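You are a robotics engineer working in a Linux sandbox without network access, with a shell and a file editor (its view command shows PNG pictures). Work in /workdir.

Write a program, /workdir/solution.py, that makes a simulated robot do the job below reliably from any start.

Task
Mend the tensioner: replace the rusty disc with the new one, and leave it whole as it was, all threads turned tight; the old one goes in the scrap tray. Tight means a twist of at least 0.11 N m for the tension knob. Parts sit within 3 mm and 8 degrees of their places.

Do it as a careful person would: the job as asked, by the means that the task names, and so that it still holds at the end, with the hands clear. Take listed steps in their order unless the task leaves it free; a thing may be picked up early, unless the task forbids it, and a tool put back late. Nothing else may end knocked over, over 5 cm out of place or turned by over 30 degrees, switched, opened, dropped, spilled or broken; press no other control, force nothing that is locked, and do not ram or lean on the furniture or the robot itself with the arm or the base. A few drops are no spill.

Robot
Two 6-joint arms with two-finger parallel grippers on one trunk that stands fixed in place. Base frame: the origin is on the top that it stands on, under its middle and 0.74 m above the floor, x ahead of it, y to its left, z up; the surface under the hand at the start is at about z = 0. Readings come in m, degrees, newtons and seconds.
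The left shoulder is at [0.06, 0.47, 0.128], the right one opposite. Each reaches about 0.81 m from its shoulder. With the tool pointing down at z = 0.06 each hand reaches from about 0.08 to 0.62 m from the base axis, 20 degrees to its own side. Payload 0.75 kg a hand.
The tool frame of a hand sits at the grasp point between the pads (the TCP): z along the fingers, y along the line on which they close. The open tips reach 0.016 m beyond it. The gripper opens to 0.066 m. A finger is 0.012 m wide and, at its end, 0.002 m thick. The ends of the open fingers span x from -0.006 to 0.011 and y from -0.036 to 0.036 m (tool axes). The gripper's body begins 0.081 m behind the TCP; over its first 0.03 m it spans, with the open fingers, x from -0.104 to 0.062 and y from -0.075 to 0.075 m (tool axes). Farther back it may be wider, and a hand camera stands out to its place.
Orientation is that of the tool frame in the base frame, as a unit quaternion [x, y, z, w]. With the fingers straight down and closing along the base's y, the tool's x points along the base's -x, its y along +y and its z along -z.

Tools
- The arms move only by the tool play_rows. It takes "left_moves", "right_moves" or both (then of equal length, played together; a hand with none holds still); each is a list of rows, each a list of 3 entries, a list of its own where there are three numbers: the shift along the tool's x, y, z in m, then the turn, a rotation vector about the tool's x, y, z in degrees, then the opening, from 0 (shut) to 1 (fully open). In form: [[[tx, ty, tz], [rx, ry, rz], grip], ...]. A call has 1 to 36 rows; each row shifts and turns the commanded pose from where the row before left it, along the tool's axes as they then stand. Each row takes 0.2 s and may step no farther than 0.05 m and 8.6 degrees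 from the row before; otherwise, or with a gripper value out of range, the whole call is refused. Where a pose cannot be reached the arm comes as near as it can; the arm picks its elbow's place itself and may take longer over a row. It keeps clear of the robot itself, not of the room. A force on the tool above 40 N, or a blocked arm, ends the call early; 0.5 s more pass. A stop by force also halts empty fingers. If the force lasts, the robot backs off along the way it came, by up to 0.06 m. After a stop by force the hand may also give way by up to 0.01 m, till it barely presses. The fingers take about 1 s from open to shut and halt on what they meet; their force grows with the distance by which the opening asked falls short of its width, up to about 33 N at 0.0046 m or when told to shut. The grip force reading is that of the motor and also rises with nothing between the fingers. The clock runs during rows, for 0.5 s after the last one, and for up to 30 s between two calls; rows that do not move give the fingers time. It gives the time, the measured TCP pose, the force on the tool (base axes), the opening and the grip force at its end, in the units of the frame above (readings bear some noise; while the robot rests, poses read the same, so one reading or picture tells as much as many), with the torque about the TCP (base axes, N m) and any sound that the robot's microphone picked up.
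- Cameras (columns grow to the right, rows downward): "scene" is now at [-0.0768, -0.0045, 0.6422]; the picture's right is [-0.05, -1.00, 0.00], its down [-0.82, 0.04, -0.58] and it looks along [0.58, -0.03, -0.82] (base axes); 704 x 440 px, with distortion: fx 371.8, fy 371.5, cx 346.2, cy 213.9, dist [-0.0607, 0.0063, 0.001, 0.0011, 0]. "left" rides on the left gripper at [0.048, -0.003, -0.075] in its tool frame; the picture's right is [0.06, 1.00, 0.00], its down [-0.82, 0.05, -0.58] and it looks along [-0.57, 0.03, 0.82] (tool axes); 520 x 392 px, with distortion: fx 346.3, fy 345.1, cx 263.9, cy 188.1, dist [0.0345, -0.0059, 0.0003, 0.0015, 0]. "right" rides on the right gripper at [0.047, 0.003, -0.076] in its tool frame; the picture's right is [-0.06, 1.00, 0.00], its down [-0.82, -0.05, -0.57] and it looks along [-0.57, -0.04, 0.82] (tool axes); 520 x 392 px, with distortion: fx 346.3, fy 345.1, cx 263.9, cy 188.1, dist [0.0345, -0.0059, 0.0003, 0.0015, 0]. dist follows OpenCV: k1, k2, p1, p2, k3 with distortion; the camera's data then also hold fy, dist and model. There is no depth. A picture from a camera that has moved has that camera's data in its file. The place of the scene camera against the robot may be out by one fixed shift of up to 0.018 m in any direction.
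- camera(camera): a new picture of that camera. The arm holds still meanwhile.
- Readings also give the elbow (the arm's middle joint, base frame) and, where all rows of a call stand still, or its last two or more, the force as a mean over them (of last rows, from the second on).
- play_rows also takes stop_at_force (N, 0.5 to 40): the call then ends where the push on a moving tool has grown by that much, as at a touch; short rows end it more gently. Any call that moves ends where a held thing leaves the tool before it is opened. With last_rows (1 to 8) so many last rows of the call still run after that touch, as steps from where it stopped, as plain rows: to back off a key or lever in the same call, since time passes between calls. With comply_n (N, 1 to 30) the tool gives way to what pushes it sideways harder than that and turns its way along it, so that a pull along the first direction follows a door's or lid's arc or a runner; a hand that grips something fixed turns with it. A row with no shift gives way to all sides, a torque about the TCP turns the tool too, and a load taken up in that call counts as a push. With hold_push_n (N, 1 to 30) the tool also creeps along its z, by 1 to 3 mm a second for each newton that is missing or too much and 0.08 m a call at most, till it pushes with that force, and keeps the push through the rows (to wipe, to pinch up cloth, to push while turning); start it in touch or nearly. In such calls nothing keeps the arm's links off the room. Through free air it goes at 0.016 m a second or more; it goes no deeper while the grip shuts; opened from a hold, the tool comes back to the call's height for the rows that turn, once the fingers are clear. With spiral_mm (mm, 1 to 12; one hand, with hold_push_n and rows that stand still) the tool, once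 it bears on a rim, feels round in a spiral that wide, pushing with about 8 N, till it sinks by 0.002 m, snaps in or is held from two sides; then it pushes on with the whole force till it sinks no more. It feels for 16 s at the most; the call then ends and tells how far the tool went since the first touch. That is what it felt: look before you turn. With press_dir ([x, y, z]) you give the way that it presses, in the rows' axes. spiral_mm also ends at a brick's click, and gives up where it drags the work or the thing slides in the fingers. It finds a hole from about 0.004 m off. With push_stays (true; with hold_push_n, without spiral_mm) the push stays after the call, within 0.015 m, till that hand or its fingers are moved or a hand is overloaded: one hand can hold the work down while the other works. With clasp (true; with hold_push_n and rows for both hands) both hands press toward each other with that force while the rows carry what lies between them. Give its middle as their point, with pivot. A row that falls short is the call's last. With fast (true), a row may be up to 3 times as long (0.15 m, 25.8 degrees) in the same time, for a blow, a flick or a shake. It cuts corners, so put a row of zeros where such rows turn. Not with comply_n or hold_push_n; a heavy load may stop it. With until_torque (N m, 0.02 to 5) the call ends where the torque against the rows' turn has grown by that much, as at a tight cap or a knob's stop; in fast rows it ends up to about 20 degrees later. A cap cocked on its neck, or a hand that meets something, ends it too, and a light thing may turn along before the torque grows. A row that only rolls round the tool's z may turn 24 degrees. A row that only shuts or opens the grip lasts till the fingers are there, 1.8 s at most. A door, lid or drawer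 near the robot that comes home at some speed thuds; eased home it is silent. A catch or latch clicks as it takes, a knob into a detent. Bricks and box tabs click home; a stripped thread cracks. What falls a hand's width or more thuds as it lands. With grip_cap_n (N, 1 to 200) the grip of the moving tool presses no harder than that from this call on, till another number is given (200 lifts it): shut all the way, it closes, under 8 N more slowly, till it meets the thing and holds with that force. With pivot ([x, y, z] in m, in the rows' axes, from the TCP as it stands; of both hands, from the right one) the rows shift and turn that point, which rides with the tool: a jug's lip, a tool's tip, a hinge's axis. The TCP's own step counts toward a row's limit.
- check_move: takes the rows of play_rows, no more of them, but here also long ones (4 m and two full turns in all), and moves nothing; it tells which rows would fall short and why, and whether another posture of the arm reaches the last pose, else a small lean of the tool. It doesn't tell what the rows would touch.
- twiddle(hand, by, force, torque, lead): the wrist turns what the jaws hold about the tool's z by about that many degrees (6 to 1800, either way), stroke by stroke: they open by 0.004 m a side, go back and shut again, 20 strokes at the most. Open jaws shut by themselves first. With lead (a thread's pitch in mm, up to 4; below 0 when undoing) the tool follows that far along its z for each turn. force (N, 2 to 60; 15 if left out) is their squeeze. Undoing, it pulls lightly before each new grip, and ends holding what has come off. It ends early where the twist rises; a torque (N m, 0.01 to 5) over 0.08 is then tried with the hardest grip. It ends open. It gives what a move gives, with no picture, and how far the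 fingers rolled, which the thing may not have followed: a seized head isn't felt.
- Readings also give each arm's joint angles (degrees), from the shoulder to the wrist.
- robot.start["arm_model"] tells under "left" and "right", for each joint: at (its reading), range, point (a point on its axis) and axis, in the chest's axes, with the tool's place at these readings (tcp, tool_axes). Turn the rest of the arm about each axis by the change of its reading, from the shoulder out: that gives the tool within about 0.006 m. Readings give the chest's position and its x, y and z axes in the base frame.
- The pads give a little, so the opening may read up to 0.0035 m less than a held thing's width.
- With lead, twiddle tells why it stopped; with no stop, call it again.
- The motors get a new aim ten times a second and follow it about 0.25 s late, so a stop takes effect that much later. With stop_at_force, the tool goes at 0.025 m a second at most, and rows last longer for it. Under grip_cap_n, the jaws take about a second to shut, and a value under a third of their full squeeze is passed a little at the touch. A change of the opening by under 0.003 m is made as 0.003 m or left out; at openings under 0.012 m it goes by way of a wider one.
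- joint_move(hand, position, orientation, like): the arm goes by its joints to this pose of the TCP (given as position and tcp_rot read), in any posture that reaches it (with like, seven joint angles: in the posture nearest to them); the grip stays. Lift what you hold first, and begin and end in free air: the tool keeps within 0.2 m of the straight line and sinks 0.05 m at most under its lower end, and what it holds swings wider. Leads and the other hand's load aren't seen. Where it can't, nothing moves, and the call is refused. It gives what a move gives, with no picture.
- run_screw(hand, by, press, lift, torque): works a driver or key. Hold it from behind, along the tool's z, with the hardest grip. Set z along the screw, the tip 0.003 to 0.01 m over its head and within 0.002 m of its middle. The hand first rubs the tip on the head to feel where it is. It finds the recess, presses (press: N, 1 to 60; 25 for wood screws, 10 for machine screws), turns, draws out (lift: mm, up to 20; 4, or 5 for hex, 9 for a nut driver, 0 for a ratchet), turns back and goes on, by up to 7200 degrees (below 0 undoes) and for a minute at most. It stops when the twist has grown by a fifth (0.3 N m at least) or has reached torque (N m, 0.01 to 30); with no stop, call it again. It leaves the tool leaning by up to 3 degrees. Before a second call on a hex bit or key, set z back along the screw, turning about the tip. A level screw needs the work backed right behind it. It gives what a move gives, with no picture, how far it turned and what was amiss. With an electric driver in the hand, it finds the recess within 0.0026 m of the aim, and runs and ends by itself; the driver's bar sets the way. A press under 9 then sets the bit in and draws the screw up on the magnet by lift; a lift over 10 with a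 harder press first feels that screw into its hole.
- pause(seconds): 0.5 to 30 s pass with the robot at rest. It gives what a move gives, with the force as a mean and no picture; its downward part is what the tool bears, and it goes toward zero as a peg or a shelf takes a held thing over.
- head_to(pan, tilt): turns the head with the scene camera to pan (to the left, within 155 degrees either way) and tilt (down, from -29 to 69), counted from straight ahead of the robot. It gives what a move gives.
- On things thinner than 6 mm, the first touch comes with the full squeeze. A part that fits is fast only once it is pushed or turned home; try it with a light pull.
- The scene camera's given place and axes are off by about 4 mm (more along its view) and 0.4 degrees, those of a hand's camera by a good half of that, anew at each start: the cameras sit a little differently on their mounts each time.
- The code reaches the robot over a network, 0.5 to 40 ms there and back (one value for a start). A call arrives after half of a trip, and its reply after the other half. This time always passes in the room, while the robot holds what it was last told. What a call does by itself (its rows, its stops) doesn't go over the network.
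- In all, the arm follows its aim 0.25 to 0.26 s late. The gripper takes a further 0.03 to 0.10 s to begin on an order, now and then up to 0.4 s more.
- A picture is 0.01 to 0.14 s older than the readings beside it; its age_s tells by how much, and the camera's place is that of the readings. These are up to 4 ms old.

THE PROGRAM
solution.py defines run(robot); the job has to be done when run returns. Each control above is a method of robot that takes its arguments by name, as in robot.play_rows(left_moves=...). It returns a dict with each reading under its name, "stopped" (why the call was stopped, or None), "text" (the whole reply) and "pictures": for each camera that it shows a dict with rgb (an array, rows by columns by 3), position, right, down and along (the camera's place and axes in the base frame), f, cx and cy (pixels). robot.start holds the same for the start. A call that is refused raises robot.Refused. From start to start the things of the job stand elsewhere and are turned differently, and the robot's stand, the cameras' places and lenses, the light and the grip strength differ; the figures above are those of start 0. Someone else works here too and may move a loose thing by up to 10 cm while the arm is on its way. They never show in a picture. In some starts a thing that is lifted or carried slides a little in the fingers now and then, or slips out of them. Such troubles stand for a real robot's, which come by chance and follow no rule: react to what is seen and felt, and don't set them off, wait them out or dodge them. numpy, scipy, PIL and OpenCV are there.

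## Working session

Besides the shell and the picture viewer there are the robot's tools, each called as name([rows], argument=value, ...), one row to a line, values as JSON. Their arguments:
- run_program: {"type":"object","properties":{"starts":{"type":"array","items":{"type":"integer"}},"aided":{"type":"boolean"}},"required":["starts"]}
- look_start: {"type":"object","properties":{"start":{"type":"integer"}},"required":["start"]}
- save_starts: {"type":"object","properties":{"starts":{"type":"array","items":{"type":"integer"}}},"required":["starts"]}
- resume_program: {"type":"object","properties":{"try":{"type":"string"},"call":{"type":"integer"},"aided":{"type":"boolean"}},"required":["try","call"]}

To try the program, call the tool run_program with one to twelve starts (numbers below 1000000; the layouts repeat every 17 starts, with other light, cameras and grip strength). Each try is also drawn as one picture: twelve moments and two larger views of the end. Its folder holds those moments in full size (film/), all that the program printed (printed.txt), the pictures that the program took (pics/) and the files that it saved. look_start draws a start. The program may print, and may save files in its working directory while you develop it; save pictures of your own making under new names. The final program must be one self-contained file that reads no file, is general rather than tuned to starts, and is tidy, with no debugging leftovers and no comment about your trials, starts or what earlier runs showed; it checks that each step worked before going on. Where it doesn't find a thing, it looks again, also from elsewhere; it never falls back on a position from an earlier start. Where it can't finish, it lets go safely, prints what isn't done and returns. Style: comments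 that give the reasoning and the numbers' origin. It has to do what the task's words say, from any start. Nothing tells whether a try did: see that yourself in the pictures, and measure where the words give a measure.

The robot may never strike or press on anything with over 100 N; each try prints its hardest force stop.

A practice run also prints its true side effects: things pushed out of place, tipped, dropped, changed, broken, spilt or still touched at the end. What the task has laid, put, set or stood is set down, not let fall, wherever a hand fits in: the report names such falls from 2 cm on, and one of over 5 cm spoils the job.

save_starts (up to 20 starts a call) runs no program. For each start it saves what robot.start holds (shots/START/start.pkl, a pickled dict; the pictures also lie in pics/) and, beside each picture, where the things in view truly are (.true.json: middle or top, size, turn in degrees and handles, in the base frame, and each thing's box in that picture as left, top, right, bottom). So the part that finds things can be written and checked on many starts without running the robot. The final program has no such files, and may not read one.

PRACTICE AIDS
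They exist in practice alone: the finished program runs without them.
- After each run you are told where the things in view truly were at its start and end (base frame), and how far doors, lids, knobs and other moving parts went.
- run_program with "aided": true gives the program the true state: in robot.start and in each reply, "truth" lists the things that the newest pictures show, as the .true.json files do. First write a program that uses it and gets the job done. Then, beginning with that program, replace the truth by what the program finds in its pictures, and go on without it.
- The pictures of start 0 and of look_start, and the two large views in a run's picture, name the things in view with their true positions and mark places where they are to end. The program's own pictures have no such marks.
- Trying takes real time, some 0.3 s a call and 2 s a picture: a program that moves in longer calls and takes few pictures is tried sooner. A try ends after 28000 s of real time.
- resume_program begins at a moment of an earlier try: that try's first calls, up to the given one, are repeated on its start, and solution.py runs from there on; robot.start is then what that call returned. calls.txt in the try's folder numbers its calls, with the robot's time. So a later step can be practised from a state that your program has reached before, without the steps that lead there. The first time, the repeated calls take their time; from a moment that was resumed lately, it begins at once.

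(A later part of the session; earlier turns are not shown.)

```bash
cd /workdir && wc -l src/* && cat build.sh && cat src/a_head.py src/b_see.py
```

```text
  102 src/a_head.py
  314 src/b_see.py
   92 src/b_table.py
  203 src/c_arm.py
  117 src/c_hand.py
  683 src/d_job.py
   13 src/z_run.py
 1524 total
#!/bin/bash
# build.sh [experiment.py | dev [extra.py ...] | final]
cd /workdir
case "$1" in
 final) python dev/final.py;;
 dev) shift; cat src/[a-z]_*.py dev/tail.py "$@" > solution.py;;
 *) cat src/[a-y]_*.py "$1" dev/tail.py > solution.py;;
esac
python -c "import ast;ast.parse(open('/workdir/solution.py').read())"
"""Mend the yarn tensioner: swap its rusty disc for the new one."""
import itertools

import cv2
import numpy as np
from scipy.spatial.transform import Rotation

MM = 0.001
DEG = np.pi / 180
UP = np.array([0.0, 0.0, 1.0])
inv = np.linalg.inv

# ---------------------------------------------------------------------------
# Sizes of the kit, measured in calibrated pictures. A part's frame has its
# origin in the middle of its underside; the deck's y runs along the posts.
# ---------------------------------------------------------------------------
MAT_TOP = 9 * MM
DECK_HALF = np.array([40, 125, 15]) * MM
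DECK_EDGE = 4 * MM                                # radius of its rounded edges
POST_Y = np.array([90, 30, -30, -90]) * MM
KNOB_COLOURS = ("orange", "purple", "teal", "brown")   # in the order of POST_Y
POST_TOP = 84 * MM                                # heights over the deck's foot
DISC_SEAT, CUP_SEAT, KNOB_SEAT = 46 * MM, 48 * MM, 73 * MM
KNOB_FREE = 79 * MM                               # the knob at the end of its thread
PITCH = 1 * MM
STAND_TOP = 19 * MM                               # where the spare disc lies
TRAY_FLOOR, TRAY_RIM = 13 * MM, 29 * MM

# Round parts as rings of (radius, height).
KNOB = np.array([(12.45, 0), (13.25, 12.8), (10.5, 16.7)]) * MM
DISC = np.array([(10.25, 0), (15, 4)]) * MM
# The cup's wall mirrors the mat, so it is known by its rim and the spring in it.
CUP = np.array([(9.7, 11), (6.8, 24.2)]) * MM

# The fingertips: how far beyond the TCP, and their middle along the tool's x.
TIP, PAD = 15.35 * MM, 3.3 * MM

# Colours after white balance: ranges of hue (degrees), saturation and value.
COLOURS = {
    "mat": ((115, 170), (0.17, 1), (0.07, 9)),
    "white": ((0, 360), (0, 0.2), (0.27, 9)),
    "orange": ((15, 40), (0.55, 1), (0.2, 9)),
    "purple": ((250, 300), (0.25, 1), (0.15, 9)),
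    "teal": ((168, 205), (0.3, 1), (0.13, 9)),
    "brown": ((8, 40), (0.35, 1), (0.13, 9)),
    "rust": ((5, 32), (0.45, 1), (0.1, 9)),
    "red": ((345, 372), (0.45, 1), (0.12, 9)),
    "pink": ((335, 372), (0.12, 1), (0.12, 9)),       # the red tray where it shines
}


def unit(v):
    return v / np.linalg.norm(v, axis=-1, keepdims=True)


def turn(x=0.0, y=0.0, z=0.0):
    """Rotation matrix of a rotation vector in radians."""
    return Rotation.from_rotvec([x, y, z]).as_matrix()


def rotvec(matrix):
    return Rotation.from_matrix(matrix[:3, :3]).as_rotvec()


def pose(at=(0, 0, 0), axes=np.eye(3)):
    frame = np.eye(4)
    frame[:3, :3], frame[:3, 3] = axes, at
    return frame


def apply(frame, points):
    return np.asarray(points) @ frame[:3, :3].T + frame[:3, 3]


def raised(frame, height):
    return pose(frame[:3, 3] + height * UP, frame[:3, :3])


def heading(frame):
    """Turn of a frame about the vertical, read from its y axis."""
    return np.arctan2(-frame[0, 1], frame[1, 1])


def upright(frame):
    return pose(frame[:3, 3], turn(z=heading(frame)))


def tilt(frame):
    return np.arccos(np.clip(frame[2, 2], -1, 1))


def between(start, end, part):
    """The pose a part of the way from one pose to another."""
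    spin = rotvec(inv(start) @ end)
    return pose(start[:3, 3] + part * (end - start)[:3, 3], start[:3, :3] @ turn(*(part * spin)))


def apart(a, b):
    """Level distance between points."""
    return np.linalg.norm((a - b)[..., :2], axis=-1)


# ---------------------------------------------------------------------------
# Seeing: outlines of known shapes are fitted to colour edges.
# ---------------------------------------------------------------------------
def is_colour(rgb, names):
    """Which RGB values have one of the named colours; 'not x' negates."""
    flat = np.ascontiguousarray(rgb.reshape(-1, 1, 3) / 255, np.float32)
    hue, sat, val = np.moveaxis(cv2.cvtColor(flat, cv2.COLOR_RGB2HSV).reshape(rgb.shape), -1, 0)
    hit = np.zeros(hue.shape, bool)
    for name in names.replace("not ", "").split():
        if name == "black":
            hit |= (val < 0.27) & (sat * val < 0.05)
            continue
        (h0, h1), (s0, s1), (v0, v1) = COLOURS[name]
        hit |= ((hue - h0) % 360 <= h1 - h0) & (sat >= s0) & (sat <= s1) & (val >= v0) & (val <= v1)
    return ~hit if names.startswith("not ") else hit


def white_balance(rgb):
    """Channel gains that make the bright, nearly grey pixels grey."""
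    rgb = rgb.reshape(-1, 3).astype(np.float32)
    top = rgb.max(1)
    grey = rgb[(top >= np.percentile(top, 75)) & (top < 250) & (top - rgb.min(1) < 0.3 * top)]
    white = np.median(grey, 0) if len(grey) > 200 else np.ones(3, np.float32)
    return white.mean() / white


class Picture:
    """A picture with its lens and the camera's pose (right, down, along)."""

    def __init__(self, data, frame, gains):
        self.rgb = data["rgb"].astype(np.float32) * gains
        self.frame = frame
        self.lens = np.array([[data["f"], 0, data["cx"]], [0, data["fy"], data["cy"]], [0, 0, 1]])
        self.dist = np.array(data["dist"], float)
        self.hidden = np.zeros(self.rgb.shape[:2], np.uint8)

    @property
    def eye(self):
        return self.frame[:3, 3]

    def project(self, points):
        local = apply(inv(self.frame), points)
        # Clipped, because the lens polynomial folds back far outside the view.
        x, y = np.moveaxis(np.clip(local[..., :2] / np.maximum(local[..., 2:], 1e-3), -1.6, 1.6), -1, 0)
        k1, k2, p1, p2, k3 = self.dist
        r2 = x * x + y * y
        scale = 1 + r2 * (k1 + r2 * (k2 + r2 * k3))
        bent = np.stack([x * scale + 2 * p1 * x * y + p2 * (r2 + 2 * x * x),
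                         y * scale + 2 * p2 * x * y + p1 * (r2 + 2 * y * y)], -1)
        return bent * np.diag(self.lens)[:2] + self.lens[:2, 2]

    def on_plane(self, pixel, height):
        flat = cv2.undistortPoints(np.array([[pixel]], float), self.lens, self.dist).ravel()
        ray = self.frame[:3, :3] @ np.append(flat, 1)
        return self.eye + ray * (height - self.eye[2]) / ray[2]

    def sample(self, pixels, image=None):
        pixels = pixels.astype(np.float32)
        return cv2.remap(self.rgb if image is None else image, pixels[..., 0], pixels[..., 1], cv2.INTER_LINEAR)

    def shows(self, pixels):
        """Which pixels lie inside the picture and are not behind the hand."""
        rows, cols = self.hidden.shape
        u, v = np.moveaxis(np.rint(pixels).astype(int), -1, 0)
        inside = (u > 2) & (u < cols - 3) & (v > 2) & (v < rows - 3)
        return inside & (self.hidden[np.clip(v, 0, rows - 1), np.clip(u, 0, cols - 1)] == 0)

    def share(self, points, colour):
        """The share of the points in view that show a colour; nan if hardly any are in view."""
        pixels = self.project(points)
        seen = self.shows(pixels)
        return is_colour(self.sample(pixels[None])[0], colour)[seen].mean() if seen.sum() > 3 else np.nan

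    def cover(self, points, image=None, margin=2):
        """Paint the convex outline of some points into a mask (default: hidden)."""
        image = self.hidden if image is None else image
        hull = cv2.convexHull(np.rint(self.project(points)).astype(np.int32))
        cv2.fillConvexPoly(image, hull, 1)
        cv2.polylines(image, [hull], True, 1, 2 * margin + 1)
        return image

    def blobs(self, colour, height, radius):
        """Middles, on a level plane, of the patches about as big as a ball of that radius."""
        mask = (is_colour(self.rgb, colour) & (self.hidden == 0)).astype(np.uint8)
        mask = cv2.morphologyEx(mask, cv2.MORPH_OPEN, np.ones((3, 3), np.uint8))
        _, _, stats, middles = cv2.connectedComponentsWithStats(mask)
        found = []
        for area, pixel in zip(stats[1:, cv2.CC_STAT_AREA], middles[1:]):
            point = self.on_plane(pixel, height)
            depth = (point - self.eye) @ self.frame[:3, 2]
            share = area / (np.pi * (radius * self.lens[0, 0] / depth) ** 2)
            if depth > 0 and 0.3 < share < 2.5:
                found.append((abs(np.log(share)), point))
        return [point for _, point in sorted(found, key=lambda item: item[0])[:4]]

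    def edges(self, pixels, normals, inside, outside, reach):
        """Offsets along the normals to the edge between two colours, and which were found."""
        steps = np.arange(-reach - 4, reach + 4.01, 0.5)
        line = pixels[:, None] + normals[:, None] * steps[:, None]
        sideways = (normals[:, ::-1] * [1, -1])[:, None]
        profile = sum(self.sample(line + k * sideways) for k in (-1, 0, 1)) / 3
        mid = np.arange(8, len(steps) - 8)
        before, after = (sum(profile[:, mid + side * k] for k in (3, 4, 5)) / 3 for side in (-1, 1))
        score = np.linalg.norm(profile[:, mid + 1] - profile[:, mid - 1], axis=-1)
        score *= is_colour(before, inside) * is_colour(after, outside) * self.shows(line[:, mid])
        score *= np.exp(-0.5 * (steps[mid] / reach) ** 2)
        best, row = score.argmax(1), np.arange(len(pixels))
        jump = (after - before)[row, best]
        found = (score[row, best] > 3) & (np.linalg.norm(jump, axis=1) > 12)
        # The middle of the colour's slope gives the edge to a fraction of a pixel.
        around = np.arange(-3, 4)
        near = mid[best][:, None] + around
        slope = profile[row[:, None], near + 1] - profile[row[:, None], near - 1]
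        weight = np.maximum((slope * jump[:, None]).sum(-1), 0) ** 2
        return steps[mid[best]] + 0.5 * (weight * around).sum(1) / (weight.sum(1) + 1e-6), found


def ring_points(rings, count=16):
    angle = np.linspace(0, 2 * np.pi, count, endpoint=False)
    return np.array([(r * np.cos(a), r * np.sin(a), z) for r, z in rings for a in angle])


def round_outline(rings, eye, count=48):
    """Silhouette points and normals of a convex round body, seen from eye."""
    radii, heights = rings.T
    sight = unit(heights.mean() * UP - eye)
    across = unit(np.cross(sight, [0.3, 1, 0]))
    angle = np.linspace(0, 2 * np.pi, count, endpoint=False)[:, None]
    normals = np.cos(angle) * across + np.sin(angle) * np.cross(sight, across)
    for _ in range(4):
        flat = np.linalg.norm(normals[:, :2], axis=1, keepdims=True) + 1e-9
        ring = (normals[:, 2:] * heights + flat * radii).argmax(1)
        points = np.c_[normals[:, :2] / flat * radii[ring, None], heights[ring]]
        ray = unit(points - eye)
        normals = unit(normals - ray * (normals * ray).sum(1, keepdims=True))
    return points, normals


def box_outline(eye):
    """Silhouette of the deck's rounded box, without its foot, which lies in shadow."""
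    core, middle = DECK_HALF - DECK_EDGE, DECK_HALF[2] * UP
    points, normals = [], []
    for axis, count in enumerate((24, 72, 6)):
        others = [(axis + 1) % 3, (axis + 2) % 3]
        for signs in itertools.product((-1, 1), repeat=2):
            spine = np.zeros((count, 3))
            spine[:, axis] = np.linspace(-1, 1, count + 2)[1:-1]
            spine[:, others] = signs
            spine = spine * core + middle
            sight = spine[0] - eye
            sight[axis] = 0
            sine = DECK_EDGE / np.linalg.norm(sight)
            normal = np.cross(unit(sight), np.eye(3)[axis])
            normal = normal * np.sign(normal[others] @ signs) * np.sqrt(1 - sine ** 2) - unit(sight) * sine
            if (normal[others] * signs > 0).all():
                edge = spine + DECK_EDGE * normal
                edge = edge[edge[:, 2] > 7 * MM]
                points.append(edge)
                normals.append(np.tile(normal, (len(edge), 1)))
    return np.concatenate(points), np.concatenate(normals)


def knob_seats(post=None, height=None):
    """Colour and place of each knob; that of one post is at another height, or off."""
    heights = [height if k == post else KNOB_SEAT for k in range(len(POST_Y))]
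    return [(colour, np.array([0, y, z])) for colour, y, z in zip(KNOB_COLOURS, POST_Y, heights) if z]


def deck_shape(knobs):
    """The deck as a shape: a function from the eye to (points, normals, inside, outside)."""
    def shape(eye):
        yield *box_outline(eye), "white", "mat red"
        for colour, seat in knobs:
            points, normals = round_outline(KNOB, eye - seat)
            yield points + seat, normals, colour, "mat white"
    return shape


def round_shape(rings, inside, outside):
    return lambda eye: [(*round_outline(rings, eye), inside, outside)]


def deck_hull():
    box = np.array(list(itertools.product((-1, 1), (-1, 1), (0, 2)))) * DECK_HALF
    stack = ring_points([(16 * MM, 2 * DECK_HALF[2]), (16 * MM, KNOB_SEAT + KNOB[-1, 1])])
    return [box] + [stack + [0, y, 0] for y in POST_Y]


def fit(picture, shape, guess, slack, reach):
    """Move a shape from its guessed pose onto the picture's edges.

    slack says how far the guess may be out: x, y, z (m) and three turns (rad),
    in the shape's axes. reach is the first search distance in pixels. Returns
    the pose, the number of outline points that lie on an edge, and their share
    of those in view.
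    """
    frame, moved = guess, np.zeros(6)
    stiffness = 1 / np.maximum(slack, 1e-7) ** 2
    reaches = [reach * 0.7 ** k for k in range(9) if reach * 0.7 ** k > 2] + [2, 2]
    for reach in reaches:
        rows, misses, in_view = [np.zeros((0, 6))], [np.zeros(0)], 0
        for points, normals, inside, outside in shape(apply(inv(frame), picture.eye)):
            pixels = picture.project(apply(frame, points))
            seen = picture.shows(pixels)
            if not seen.any():
                continue
            points, normals, pixels = points[seen], normals[seen], pixels[seen]
            across = unit((normals @ frame[:3, :3].T @ picture.frame[:3, :3])[:, :2])
            scale = ((picture.project(apply(frame, points + 1e-5 * normals)) - pixels) * across).sum(1) / 1e-5
            miss, found = picture.edges(pixels, across, inside, outside, reach)
            rows.append((np.c_[normals, np.cross(points, normals)] * scale[:, None])[found])
            misses.append(miss[found])
            in_view += len(points)
        rows, misses = np.concatenate(rows), np.concatenate(misses)
        step = np.zeros(6)
        for _ in range(3):                        # reweighted, so that stray edges drop out
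            weighted = rows.T / (1 + ((misses - rows @ step) / (reach / 3)) ** 2)
            step = np.linalg.solve(weighted @ rows + np.diag(stiffness), weighted @ misses - stiffness * moved)
        moved += step
        frame = frame @ pose(step[:3], turn(*step[3:]))
    good = int((np.abs(misses - rows @ step) < 1).sum())
    return frame, good, good / max(in_view, 1)


def search_deck(picture, without=None, yaw=None):
    """The deck's pose from any two of its knobs, or from one and its yaw; None if it is not found."""
    height = MAT_TOP + KNOB_SEAT + 10 * MM
    seen = [(post, point) for post, colour in enumerate(KNOB_COLOURS) if post != without
            for point in picture.blobs(colour, height, KNOB[1, 0])]
    guesses = []
    for (i, a), (j, b) in itertools.combinations_with_replacement(seen, 2):
        if a is b and yaw is not None:
            along = turn(z=yaw)[:, 1]
        elif i != j and abs(np.linalg.norm(a - b) / (POST_Y[i] - POST_Y[j]) - 1) < 0.2:
            along = unit(a - b)
        else:
            continue
        middle = (a + b - along * (POST_Y[i] + POST_Y[j])) / 2
        agree = {k for k, c in seen if np.linalg.norm(c - middle - along * POST_Y[k]) < 15 * MM}
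        guesses.append((len(agree), j - i, pose([*middle[:2], MAT_TOP], turn(z=np.arctan2(-along[0], along[1])))))
    # It may lie tilted by some degrees, with an end on something else.
    slack = np.r_[[8 * MM] * 3, [5 * DEG] * 3]
    reach = 10 * MM * picture.lens[0, 0] / (picture.eye[2] - height)
    fits = [fit(picture, deck_shape(knob_seats(without)), guess, slack, reach)
            for _, _, guess in sorted(guesses, key=lambda item: item[:2], reverse=True)[:4]]
    fits = [found for found in fits if found[1] > 70 and found[2] > 0.3]
    return max(fits, key=lambda found: found[1])[0] if fits else None


def finger_lines(width):
    """Straight edges of the fingers that the hand camera sees, in the tool frame.

    Each is (start, direction, length, outward side); fitted to hand pictures
    at several openings.
    """
    for side in (-1, 1):
        y = side * (width / 2 - 0.1 * MM)
        front, back = np.array([8.28 * MM, y, TIP]), np.array([-1.65 * MM, y, TIP])
        yield front, np.array([-1.0, 0, 0]), 10 * MM, [0, -side, 1]
        yield front + [0, side * 1.85 * MM, 0], np.array([0.2, side * 0.4416, -1]), 30 * MM, [1, 0, 1]
        yield back, np.array([-0.362, side * 0.102, -1]), 45 * MM, [0, -side, 0]


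def finger_shape(width):
    def shape(eye):
        for start, direction, length, outward in finger_lines(width):
            points = start + direction * length * np.linspace(0.12, 0.88, 16)[:, None]
            normal = unit(np.cross(direction, start - eye))
            yield points, np.tile(normal * np.sign(normal @ outward), (16, 1)), "black", "not black"
    return shape


def hide_fingers(picture, tool, width):
    lines = list(finger_lines(width))
    for side, (_, upper, lower) in zip((-1, 1), (lines[:3], lines[3:])):
        corners = [upper[0], lower[0], upper[0] + upper[1] * 45 * MM, lower[0] + lower[1] * 85 * MM]
        picture.cover(apply(tool, corners), margin=3)
        # Behind the tips the fingers widen and fill the picture's lower corners.
        base = [upper[0] + upper[1] * 30 * MM, lower[0] + lower[1] * 85 * MM]
        picture.cover(apply(tool, base + [corner + [0, side * 0.08, 0] for corner in base]), margin=3)


def rust_shares(picture, deck):
    """For each post, how much of its upper disc's face is rusty, on the side toward the camera."""
    shares = []
    for y in POST_Y:
        face = apply(deck, ring_points([(12 * MM, 2.5 * MM), (13.5 * MM, 3.2 * MM)], 32) + [0, y, DISC_SEAT])
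        middle = face.mean(0)
        face = face[unit(face - middle)[:, :2] @ unit((picture.eye - middle)[:2]) > 0.3]
        shares.append(picture.share(face, "rust"))
    return np.nan_to_num(shares)


def front_light(picture, frame, rings):
    """Brightness along some rings, on the quarter that faces the camera."""
    points = ring_points(np.array(rings) * MM, 48)
    front = unit(points[:, :2]) @ unit(apply(inv(frame), picture.eye)[:2]) > 0.6
    return picture.sample(picture.project(apply(frame, points[front]))[None])[0].sum(-1) + 1


def spring_seen(picture, seat):
    """Whether bright coils stand over a cup's dark wall: 2.3 to 3.2 times as bright, against 0.7 without."""
    coils = front_light(picture, seat, [(6.3, height) for height in (17, 19, 21, 23)])
    dbg("  spring", coils.mean() / front_light(picture, seat, [(9.2, 8), (9.2, 10)]).mean())  # DBG
    return coils.mean() > 1.5 * front_light(picture, seat, [(9.2, 8), (9.2, 10)]).mean()


def lower_disc_seen(picture, seat):
    """Whether the polished rim under a seat mirrors lights and darks; the bare deck is evenly shaded."""
    inside, outside = (front_light(picture, seat, [(radius, -3)]) for radius in (13.5, 17.5))
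    dbg("  lower disc", np.log(inside / outside).std())  # DBG
    return np.log(inside / outside).std() > 0.15           # about 0.3 with the disc, under 0.1 without
```

```bash
cd /workdir && cat src/b_table.py src/c_arm.py
```

```text
# ---------------------------------------------------------------------------
# Maps of the table, on a grid that spans what the arms can reach.
# ---------------------------------------------------------------------------
CELL = 2 * MM
GRID = np.stack(np.meshgrid(np.arange(0.05, 0.56, CELL), np.arange(-0.5, 0.42, CELL), 0, indexing="ij"), -1)[:, :, 0]


def look_up(chart, points):
    index = np.rint((points[..., :2] - GRID[0, 0, :2]) / CELL).astype(int)
    return chart[tuple(np.moveaxis(np.clip(index, 0, np.array(chart.shape) - 1), -1, 0))]


def from_above(picture, colour, height):
    """Where a level plane shows a colour, and where it is in view at all."""
    pixels = picture.project(GRID + height * UP)
    seen = picture.shows(pixels)
    smooth = cv2.GaussianBlur(picture.sample(pixels), (3, 3), 0)          # against the camera's grain
    return is_colour(smooth, colour) & seen, seen


def depth_inside(mask):
    return cv2.distanceTransform(mask.astype(np.uint8), cv2.DIST_L2, 5) * CELL


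def outline(mask):
    """The convex outline of the big patches, filled."""
    filled = np.zeros(mask.shape, np.uint8)
    patches, _ = cv2.findContours(mask.astype(np.uint8), cv2.RETR_EXTERNAL, cv2.CHAIN_APPROX_SIMPLE)
    if patches:
        biggest = max(map(cv2.contourArea, patches))
        big = [patch for patch in patches if cv2.contourArea(patch) >= 0.2 * biggest]
        cv2.fillConvexPoly(filled, cv2.convexHull(np.concatenate(big)), 1)
    return filled > 0


def round_spots(picture, colour, radius, height, area):
    """Places in an area where a round patch of that colour and size stands alone, best first."""
    hit, seen = from_above(picture, colour, height)
    span = int(1.8 * radius / CELL)
    away = np.hypot(*np.mgrid[-span:span + 1, -span:span + 1]) * CELL / radius
    shares = []
    for kernel in (away < 0.85, (away > 1.3) & (away < 1.8)):
        kernel = np.float32(kernel / kernel.sum())
        in_view = cv2.filter2D(np.float32(seen), -1, kernel)
        shares.append(np.where(in_view > 0.35, cv2.filter2D(np.float32(hit), -1, kernel) / (in_view + 1e-6), np.nan))
    score = np.nan_to_num(shares[0] - shares[1]) * area
    spots = []
    while score.max() > 0.45 and len(spots) < 3:
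        spots.append(GRID.reshape(-1, 3)[score.argmax()] + height * UP)
        dbg("      spot", spots[-1], score.max())  # DBG
        score[np.linalg.norm(GRID[..., :2] - spots[-1][:2], axis=-1) < 2 * radius] = 0
    return spots


def hand_points(width):
    """Points on the fingers and under the gripper's camera, rail and housing (tool frame)."""
    fingers = [(x, side * y, TIP - back)
               for back in np.arange(0, 0.097, 0.008) for side in (-1, 1)
               for x in (8.3 * MM + 0.2 * back, 3.3 * MM, -1.7 * MM - 0.362 * back)
               for y in (width / 2, width / 2 + 2 * MM + 0.44 * back)]
    camera = itertools.product((0.03, 0.047, 0.065), (-0.018, 0, 0.018), (-0.066,))
    rail = itertools.product(np.linspace(-0.04, 0.04, 6), np.linspace(-0.075, 0.075, 11), (-0.081,))
    housing = itertools.product(np.linspace(-0.11, -0.05, 5), np.linspace(-0.03, 0.03, 5), (-0.081,))
    return np.array([*fingers, *camera, *rail, *housing])


def box_distance(deck, points):
    """How far points are from the deck's body."""
    local = apply(inv(deck), points) - DECK_HALF[2] * UP
    return np.linalg.norm(np.maximum(np.abs(local) - DECK_HALF, 0), axis=-1)


def stack_distance(deck, points):
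    """How far points are from the stacks on the deck's posts."""
    local = apply(inv(deck), points)
    beside = np.hypot(local[..., 0], np.abs(local[..., 1:2] - POST_Y).min(-1)) - DISC[1, 0]
    above = local[..., 2] - KNOB_SEAT - KNOB[-1, 1]
    return np.hypot(np.maximum(beside, 0), np.maximum(above, 0))


def deck_distance(deck, points):
    return np.minimum(box_distance(deck, points), stack_distance(deck, points))


def grounded(deck):
    """A deck's pose with its lowest rounded corner on the mat; level, unless it is clearly tilted."""
    if tilt(deck) < 1.8 * DEG:
        deck = upright(deck)
    middles = deck_hull()[0] - DECK_EDGE * np.sign(deck_hull()[0] - DECK_HALF[2] * UP)
    return raised(deck, MAT_TOP + DECK_EDGE - apply(deck, middles)[:, 2].min())


# ---------------------------------------------------------------------------
# Moving: the joints are soft and have friction, so each trails its command by
# an angle that depends on the way it turns. That lag is learnt on the way and
# added to the commands.
# ---------------------------------------------------------------------------
FULL_OPENING = 66 * MM
DOWNWARD = np.diag([-1.0, 1.0, -1.0])    # tool axes in an upright thing's frame
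DRIVEN = [0, 1, 3, 4, 5, 6]              # the six real joints among the seven listed
# Per joint, from commanded against read angles: half the width of its dead
# band, and how its middle shifts per metre that the hand is farther out than 0.3 m.
DEAD_BAND = np.array([0.18, 1.05, 0.38, 0.17, 0.22, 0.25]) * DEG
SAG = np.array([0, -3.5, 0.9, 0, 0, 0]) * DEG
REACH = 0.565                            # level, from the shoulder: the elbow is then bent by 35 degrees
MAST = 0.178                             # from the mast's axis: check_move's 0.169, and the command's lead
BEARS = 4.5                              # N; a free hand reads up to about 3


class Hitch(Exception):
    """Something did not go as planned; the step may be tried again."""


class Arm:
    def __init__(self, robot, side):
        self.robot, self.side = robot, side
        model, chest = robot.start["arm_model"][side], np.array(robot.start["chest position"])
        self.zero = np.radians(model["at"])[DRIVEN]
        self.points = np.array(model["point"])[DRIVEN] + chest
        self.axes = unit(np.array(model["axis"])[DRIVEN])
        self.home = pose(model["tcp"] + chest, Rotation.from_matrix(np.transpose(model["tool_axes"])).as_matrix())
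        self.shoulder = self.points[1]
        # The true hand is turned about its TCP and shifted against the readings.
        self.skew, self.shift = np.eye(3), np.zeros(3)
        # Per joint: the middle and half width of its dead band, and their covariance.
        self.lag = np.c_[np.zeros(6), DEAD_BAND]
        self.doubt = np.tile(np.diag([0.25 * DEG, 0.07 * DEG]) ** 2, (6, 1, 1))
        self.barred = []                  # the wrist's places where it fell short
        self.note(robot.start)
        self.aim, self.opening = self.read, 1.0

    def note(self, reply):
        def value(name):
            return reply[f"{self.side}_{name}"]
        self.reply = reply
        self.read = pose(value("position"), Rotation.from_quat(value("tcp_rot")).as_matrix())
        self.joints = self.solve(self.read, np.radians(value("joint angles"))[DRIVEN])
        self.width = value("grip_width")
        self.force, self.torque = np.array(value("contact_force")), np.array(value("ft_torque"))

    @property
    def tool(self):
        """Where the hand truly is."""
        return pose(self.read[:3, 3] + self.shift, self.skew @ self.read[:3, :3])

    def as_read(self, frame):
        return pose(frame[:3, 3] - self.shift, self.skew.T @ frame[:3, :3])

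    def forward(self, joints):
        """The tool's pose and the Jacobian at some joint angles."""
        frame, lines = np.eye(4), []
        for point, axis, angle in zip(self.points, self.axes, joints - self.zero):
            lines.append((apply(frame, point), frame[:3, :3] @ axis))
            axes = cv2.Rodrigues(axis * angle)[0]
            frame = frame @ pose(point - axes @ point, axes)
        frame = frame @ self.home
        origins, axes = np.moveaxis(lines, 1, 0)
        return frame, np.c_[np.cross(axes, frame[:3, 3] - origins), axes].T

    def solve(self, frame, joints):
        for _ in range(25):
            now, jacobian = self.forward(joints)
            miss = np.r_[frame[:3, 3] - now[:3, 3], rotvec(frame[:3, :3] @ now[:3, :3].T)]
            if np.abs(miss).max() < 1e-5:
                break
            step = np.linalg.solve(jacobian.T @ jacobian + 1e-6 * np.eye(6), jacobian.T @ miss)
            joints = joints + np.clip(step, -0.3, 0.3)
        return joints

    def wrist(self, tool):
        return apply(tool @ inv(self.home), self.points[4])

    def stretch(self, goal):
        """From shoulder to wrist: 0.606 m with the arm straight, 0.57 with the elbow at 40 degrees."""
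        return np.linalg.norm(self.wrist(goal) - self.shoulder)

    def eased(self, goal):
        """A pose on the way, leaning outward as far as it takes to keep the elbow bent."""
        axis = unit(np.cross(goal[:3, 3] - self.shoulder, UP))
        for angle in np.arange(20) * DEG:
            leaning = pose(goal[:3, 3], turn(*(angle * axis)) @ goal[:3, :3])
            if self.stretch(leaning) < 0.572:
                break
        return leaning

    def spare(self, points):
        """How far places for the wrist lie within reach, with the arm clear of the head's mast."""
        out = (points - self.shoulder)[..., :2]
        part = np.clip(-out @ self.shoulder[:2] / (out ** 2).sum(-1), 0, 1)
        passes = np.linalg.norm(self.shoulder[:2] + part[..., None] * out, axis=-1)
        barred = [apart(points, place) - 15 * MM for place in self.barred]
        return np.min([REACH - np.linalg.norm(out, axis=-1), passes - MAST, *barred], 0)

    def command(self, joints, way=0):
        """The pose to command so that the joints come to these angles, turning this way."""
        out = apart(self.forward(joints)[0][:3, 3], self.shoulder) - 0.3
        return self.forward(joints + SAG * out + self.lag[:, 0] + way * self.lag[:, 1])[0]

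    def play(self, rows, **options):
        """Play rows; False if one of the options stopped them."""
        for first in range(0, len(rows), 36):
            self.note(self.robot.play_rows(**{f"{self.side}_moves": rows[first:first + 36]}, **options))
            stopped, short = self.reply["stopped"], "out of reach" in self.reply["text"]
            if stopped or short or "hold_push_n" in options:
                # A stop sets the command to the measured pose; otherwise it is only guessed.
                self.aim = self.read if stopped else self.command(self.joints)
                self.doubt[:, 0, 0] += ((0.15 if stopped else 0.6) * DEG) ** 2
            if short:
                self.barred.append(self.wrist(self.tool))
            if short or (stopped and ("limit" in stopped or "block" in stopped)):
                raise Hitch(f"the {self.side} arm did not get through")
            if stopped:
                return False
        return True

    def rows_to(self, goal):
        """Rows that take the command to a pose."""
        shift, spin = apply(inv(self.aim), goal[:3, 3]), rotvec(inv(self.aim) @ goal)
        count = int(max(np.linalg.norm(shift) / 0.049, np.linalg.norm(spin) / (8.5 * DEG))) + 1
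        self.aim = goal
        return [[(turn(*(-spin * k / count)) @ shift / count).tolist(), (spin / count / DEG).tolist(), self.opening]
                for k in range(count)]

    def move(self, *goals, pace=35 * MM, free=True, rest=True, **options):
        """Go straight from goal to goal, by pace a row at most.

        free: nothing is touched, so what is missing at the end is lag to learn.
        rest: end in the middle of the dead band, where the joints do not creep.
        """
        if max(map(self.stretch, goals)) > 0.59:
            raise Hitch(f"a place is too far for the {self.side} arm")
        rows, joints, here = [], self.joints, self.read
        for goal in map(self.as_read, goals):
            shift, spin = (goal - here)[:3, 3], rotvec(inv(here) @ goal)
            count = int(1.5 * max(np.linalg.norm(shift) / pace, np.linalg.norm(spin) / (7.5 * DEG))) + 2
            for part in np.linspace(0, 1, count + 1)[1:]:
                ahead = self.solve(between(here, goal, part * part * (3 - 2 * part)), joints)   # eased
                way = np.clip((ahead - joints) / (0.02 * DEG), -1, 1)
                joints = ahead
                rows += self.rows_to(self.command(joints, way))
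            here = goal
        rows += self.still() + (self.rows_to(self.command(joints)) if rest else [])
        travel = np.linalg.norm((here - self.read)[:3, 3])
        self.doubt += np.diag([0.02 * DEG + travel * 0.8 * DEG, 0.005 * DEG + travel * 0.3 * DEG]) ** 2
        if self.play(rows, **options) and free:
            for k in np.flatnonzero(np.abs(way) > 0.9):        # a Kalman step for each joint that ran
                seen = np.array([1, way[k]])
                gain = self.doubt[k] @ seen / (seen @ self.doubt[k] @ seen + (0.14 * DEG) ** 2)
                self.lag[k] += gain * np.clip(joints[k] - self.joints[k], -1 * DEG, 1 * DEG)
                self.doubt[k] -= np.outer(gain, seen @ self.doubt[k])
        dbg("       move", self.side[0], len(rows), self.miss(goals[-1]) / MM, "F", self.force, "" if free else "*")  # DBG

    def miss(self, goal):
        return (goal - self.tool)[:3, 3]

    def settle(self, goal, within=1 * MM, tries=4):
        """Go to a pose in free air and correct until the readings agree."""
        for _ in range(tries):
            if np.linalg.norm(self.miss(goal)) < within:
                return
            self.move(goal, pace=15 * MM)
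        if np.linalg.norm(self.miss(goal)) > 4 * MM:
            raise Hitch(f"the {self.side} hand does not come to its place")

    def press(self, goal):
        """Go slowly down to a pose; True if the hand then bears on something."""
        self.move(goal, pace=4 * MM, free=False, rest=False)
        return self.force[2] > BEARS

    def feel(self, goal):
        """Creep down to a pose, or to a light touch: at 6 mm a second, the late stop adds little force."""
        self.move(goal, pace=1.3 * MM, free=False, rest=False, stop_at_force=4)

    def lean(self, offset=np.zeros(3)):
        """Rows that aim at an offset from where the arm is, inside the dead band.

        A blocked arm then pushes with about 0.7 N a millimetre; a free one only creeps.
        """
        return self.rows_to(self.command(self.solve(pose(offset) @ self.read, self.joints)))

    def still(self, count=1):
        return [[[0, 0, 0], [0, 0, 0], self.opening]] * count

    def rolling(self, angle, pace=23.5 * DEG):
        """Rows that turn about the tool's own axis; positive is clockwise seen from above."""
        count = int(abs(angle) / pace) + 1
        self.aim = self.aim @ pose(axes=turn(z=angle))
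        return [[[0, 0, 0], [0, 0, angle / count / DEG], self.opening]] * count

    def opening_to(self, width):
        """A row that lasts until the fingers are there."""
        self.opening = min(width / FULL_OPENING, 1.0)
        return self.still()
```

```bash
cd /workdir && cat src/c_hand.py
```

```text
# ---------------------------------------------------------------------------
# A hand with its camera, and the parts that it handles.
# ---------------------------------------------------------------------------
GRIP = 22                # N: firm, as the parts are hard
GAP = 9 * MM             # by so much the open jaws are wider than a part on the post
WIDE_GAP = 12 * MM       # and than a loose one, whose place is less sure


def given_frame(data):
    axes = np.transpose([data["right"], data["down"], data["along"]])
    return pose(data["position"], Rotation.from_matrix(axes).as_matrix())


def hand_at(frame, tips, ahead=0.0):
    """The tool pose over an upright frame, fingertips at a height, its axis at tool x = ahead."""
    return frame @ pose((ahead, 0, tips + TIP), DOWNWARD)


class Part:
    """A loose part: how it looks, where it sits on the post and how it is held."""

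    def __init__(self, name, rings, colour, seat, tips, ahead=PAD):
        self.name, self.rings, self.colour, self.seat = name, rings, colour, seat
        self.tips = tips              # height of the fingertips over its underside
        self.ahead = ahead            # its axis along the tool's x
        self.radius, self.height = rings.max(0)
        self.on_post = True
        self.place = None             # its pose, or where it was last known, while it is off the post
        self.lost = None              # how it went missing, until it is found again

    @property
    def shape(self):
        return round_shape(self.rings, self.colour, "mat" if self.colour == "not mat" else "not " + self.colour)

    def grasp(self, frame):
        return hand_at(frame, self.tips, self.ahead)

    def slack(self, along_x, along_y):
        """For fit(). A disc's sharp rim also tells its height, by its size; the other outlines are too ragged."""
        return np.r_[along_x, along_y, (2 if self.rings is DISC else 0.4) * MM, 0, 0, 0]

    def miss_at(self, frame, how):
        """Note that it is not at a place; returns the hitch to raise."""
        self.place, self.lost, self.on_post = pose(frame[:3, 3]), how, False
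        return Hitch(f"the {self.name} {how}")

    def fills(self, width):
        """Whether jaws this wide hold it; the pads give by up to 3.5 mm."""
        return -3.6 * MM < width - 2 * self.radius < 1.5 * MM


class Hand(Arm):
    def __init__(self, robot, side):
        self.held = self.in_hand = None
        super().__init__(robot, side)
        data = robot.start["pictures"][side]
        self.gains = white_balance(data["rgb"])
        # The camera sits some millimetres off its given place; the fingers in its picture tell where.
        given = inv(self.read) @ given_frame(data)
        slack = np.r_[[5 * MM] * 3, [0.2 * DEG] * 3]
        tool, _, _ = fit(Picture(data, given, self.gains), finger_shape(self.width), pose(), slack, 20)
        self.mount = inv(tool) @ given

    def look(self):
        data = self.robot.camera(camera=self.side)["pictures"][self.side]
        picture = Picture(data, self.tool @ self.mount, self.gains)
        hide_fingers(picture, self.tool, self.width)
        keep(self, data)  # DBG
        return picture

    def play(self, rows, **options):
        done, part = super().play(rows, **options), self.held
        if part and ("left the tool" in self.reply["text"] or not part.fills(self.width)):
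            self.held = None
            raise part.miss_at(self.load, "slipped")
        return done

    @property
    def load(self):
        """The held part's pose."""
        return self.tool @ self.in_hand

    def holding_at(self, frame):
        """The tool pose that brings the held part to a frame."""
        return frame @ inv(self.in_hand)

    def grip(self, part, frame, force=GRIP):
        """Shut the jaws on a part that stands at a frame."""
        self.play(self.opening_to(0) * 2, grip_cap_n=force)
        dbg("  grip", part.name, self.reply["time"], self.miss(part.grasp(frame)) / MM, "w", self.width, "F", self.force)  # DBG
        if not part.fills(self.width):
            raise part.miss_at(frame, "is not between the jaws")
        ahead, _, depth = apply(inv(self.tool), frame[:3, 3])
        self.held, self.in_hand = part, pose((ahead, 0, depth), DOWNWARD)         # the jaws centre it

    def let_go(self):
        width = 2 * self.held.radius + GAP if self.held else max(self.width + 3 * MM, 34 * MM)
        self.held = None
        self.play(self.lean() + self.opening_to(width))

    def check_load(self, picture):
        """See where the held part sits between the jaws: it may have slid."""
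        frame, good, share = fit(picture, self.held.shape, self.load, self.held.slack(2 * MM, 0.1 * MM), 10)
        dbg("  in hand", self.in_hand[:3, 3] / MM, (inv(self.tool) @ frame)[:3, 3] / MM, good, round(share, 2))  # DBG
        if good >= 12 and share > 0.33:
            self.in_hand = inv(self.tool) @ frame

    def touch_down(self, goal):
        """Lower the hand until it bears, and ease off. Returns how far above the goal that was."""
        for beyond in (1.5 * MM, 4 * MM, 7 * MM):
            if self.press(raised(goal, -beyond)):
                break
        self.play(self.lean())
        dbg("  touch", self.miss(goal) / MM, "F", self.force)  # DBG
        return -self.miss(goal)[2]
```

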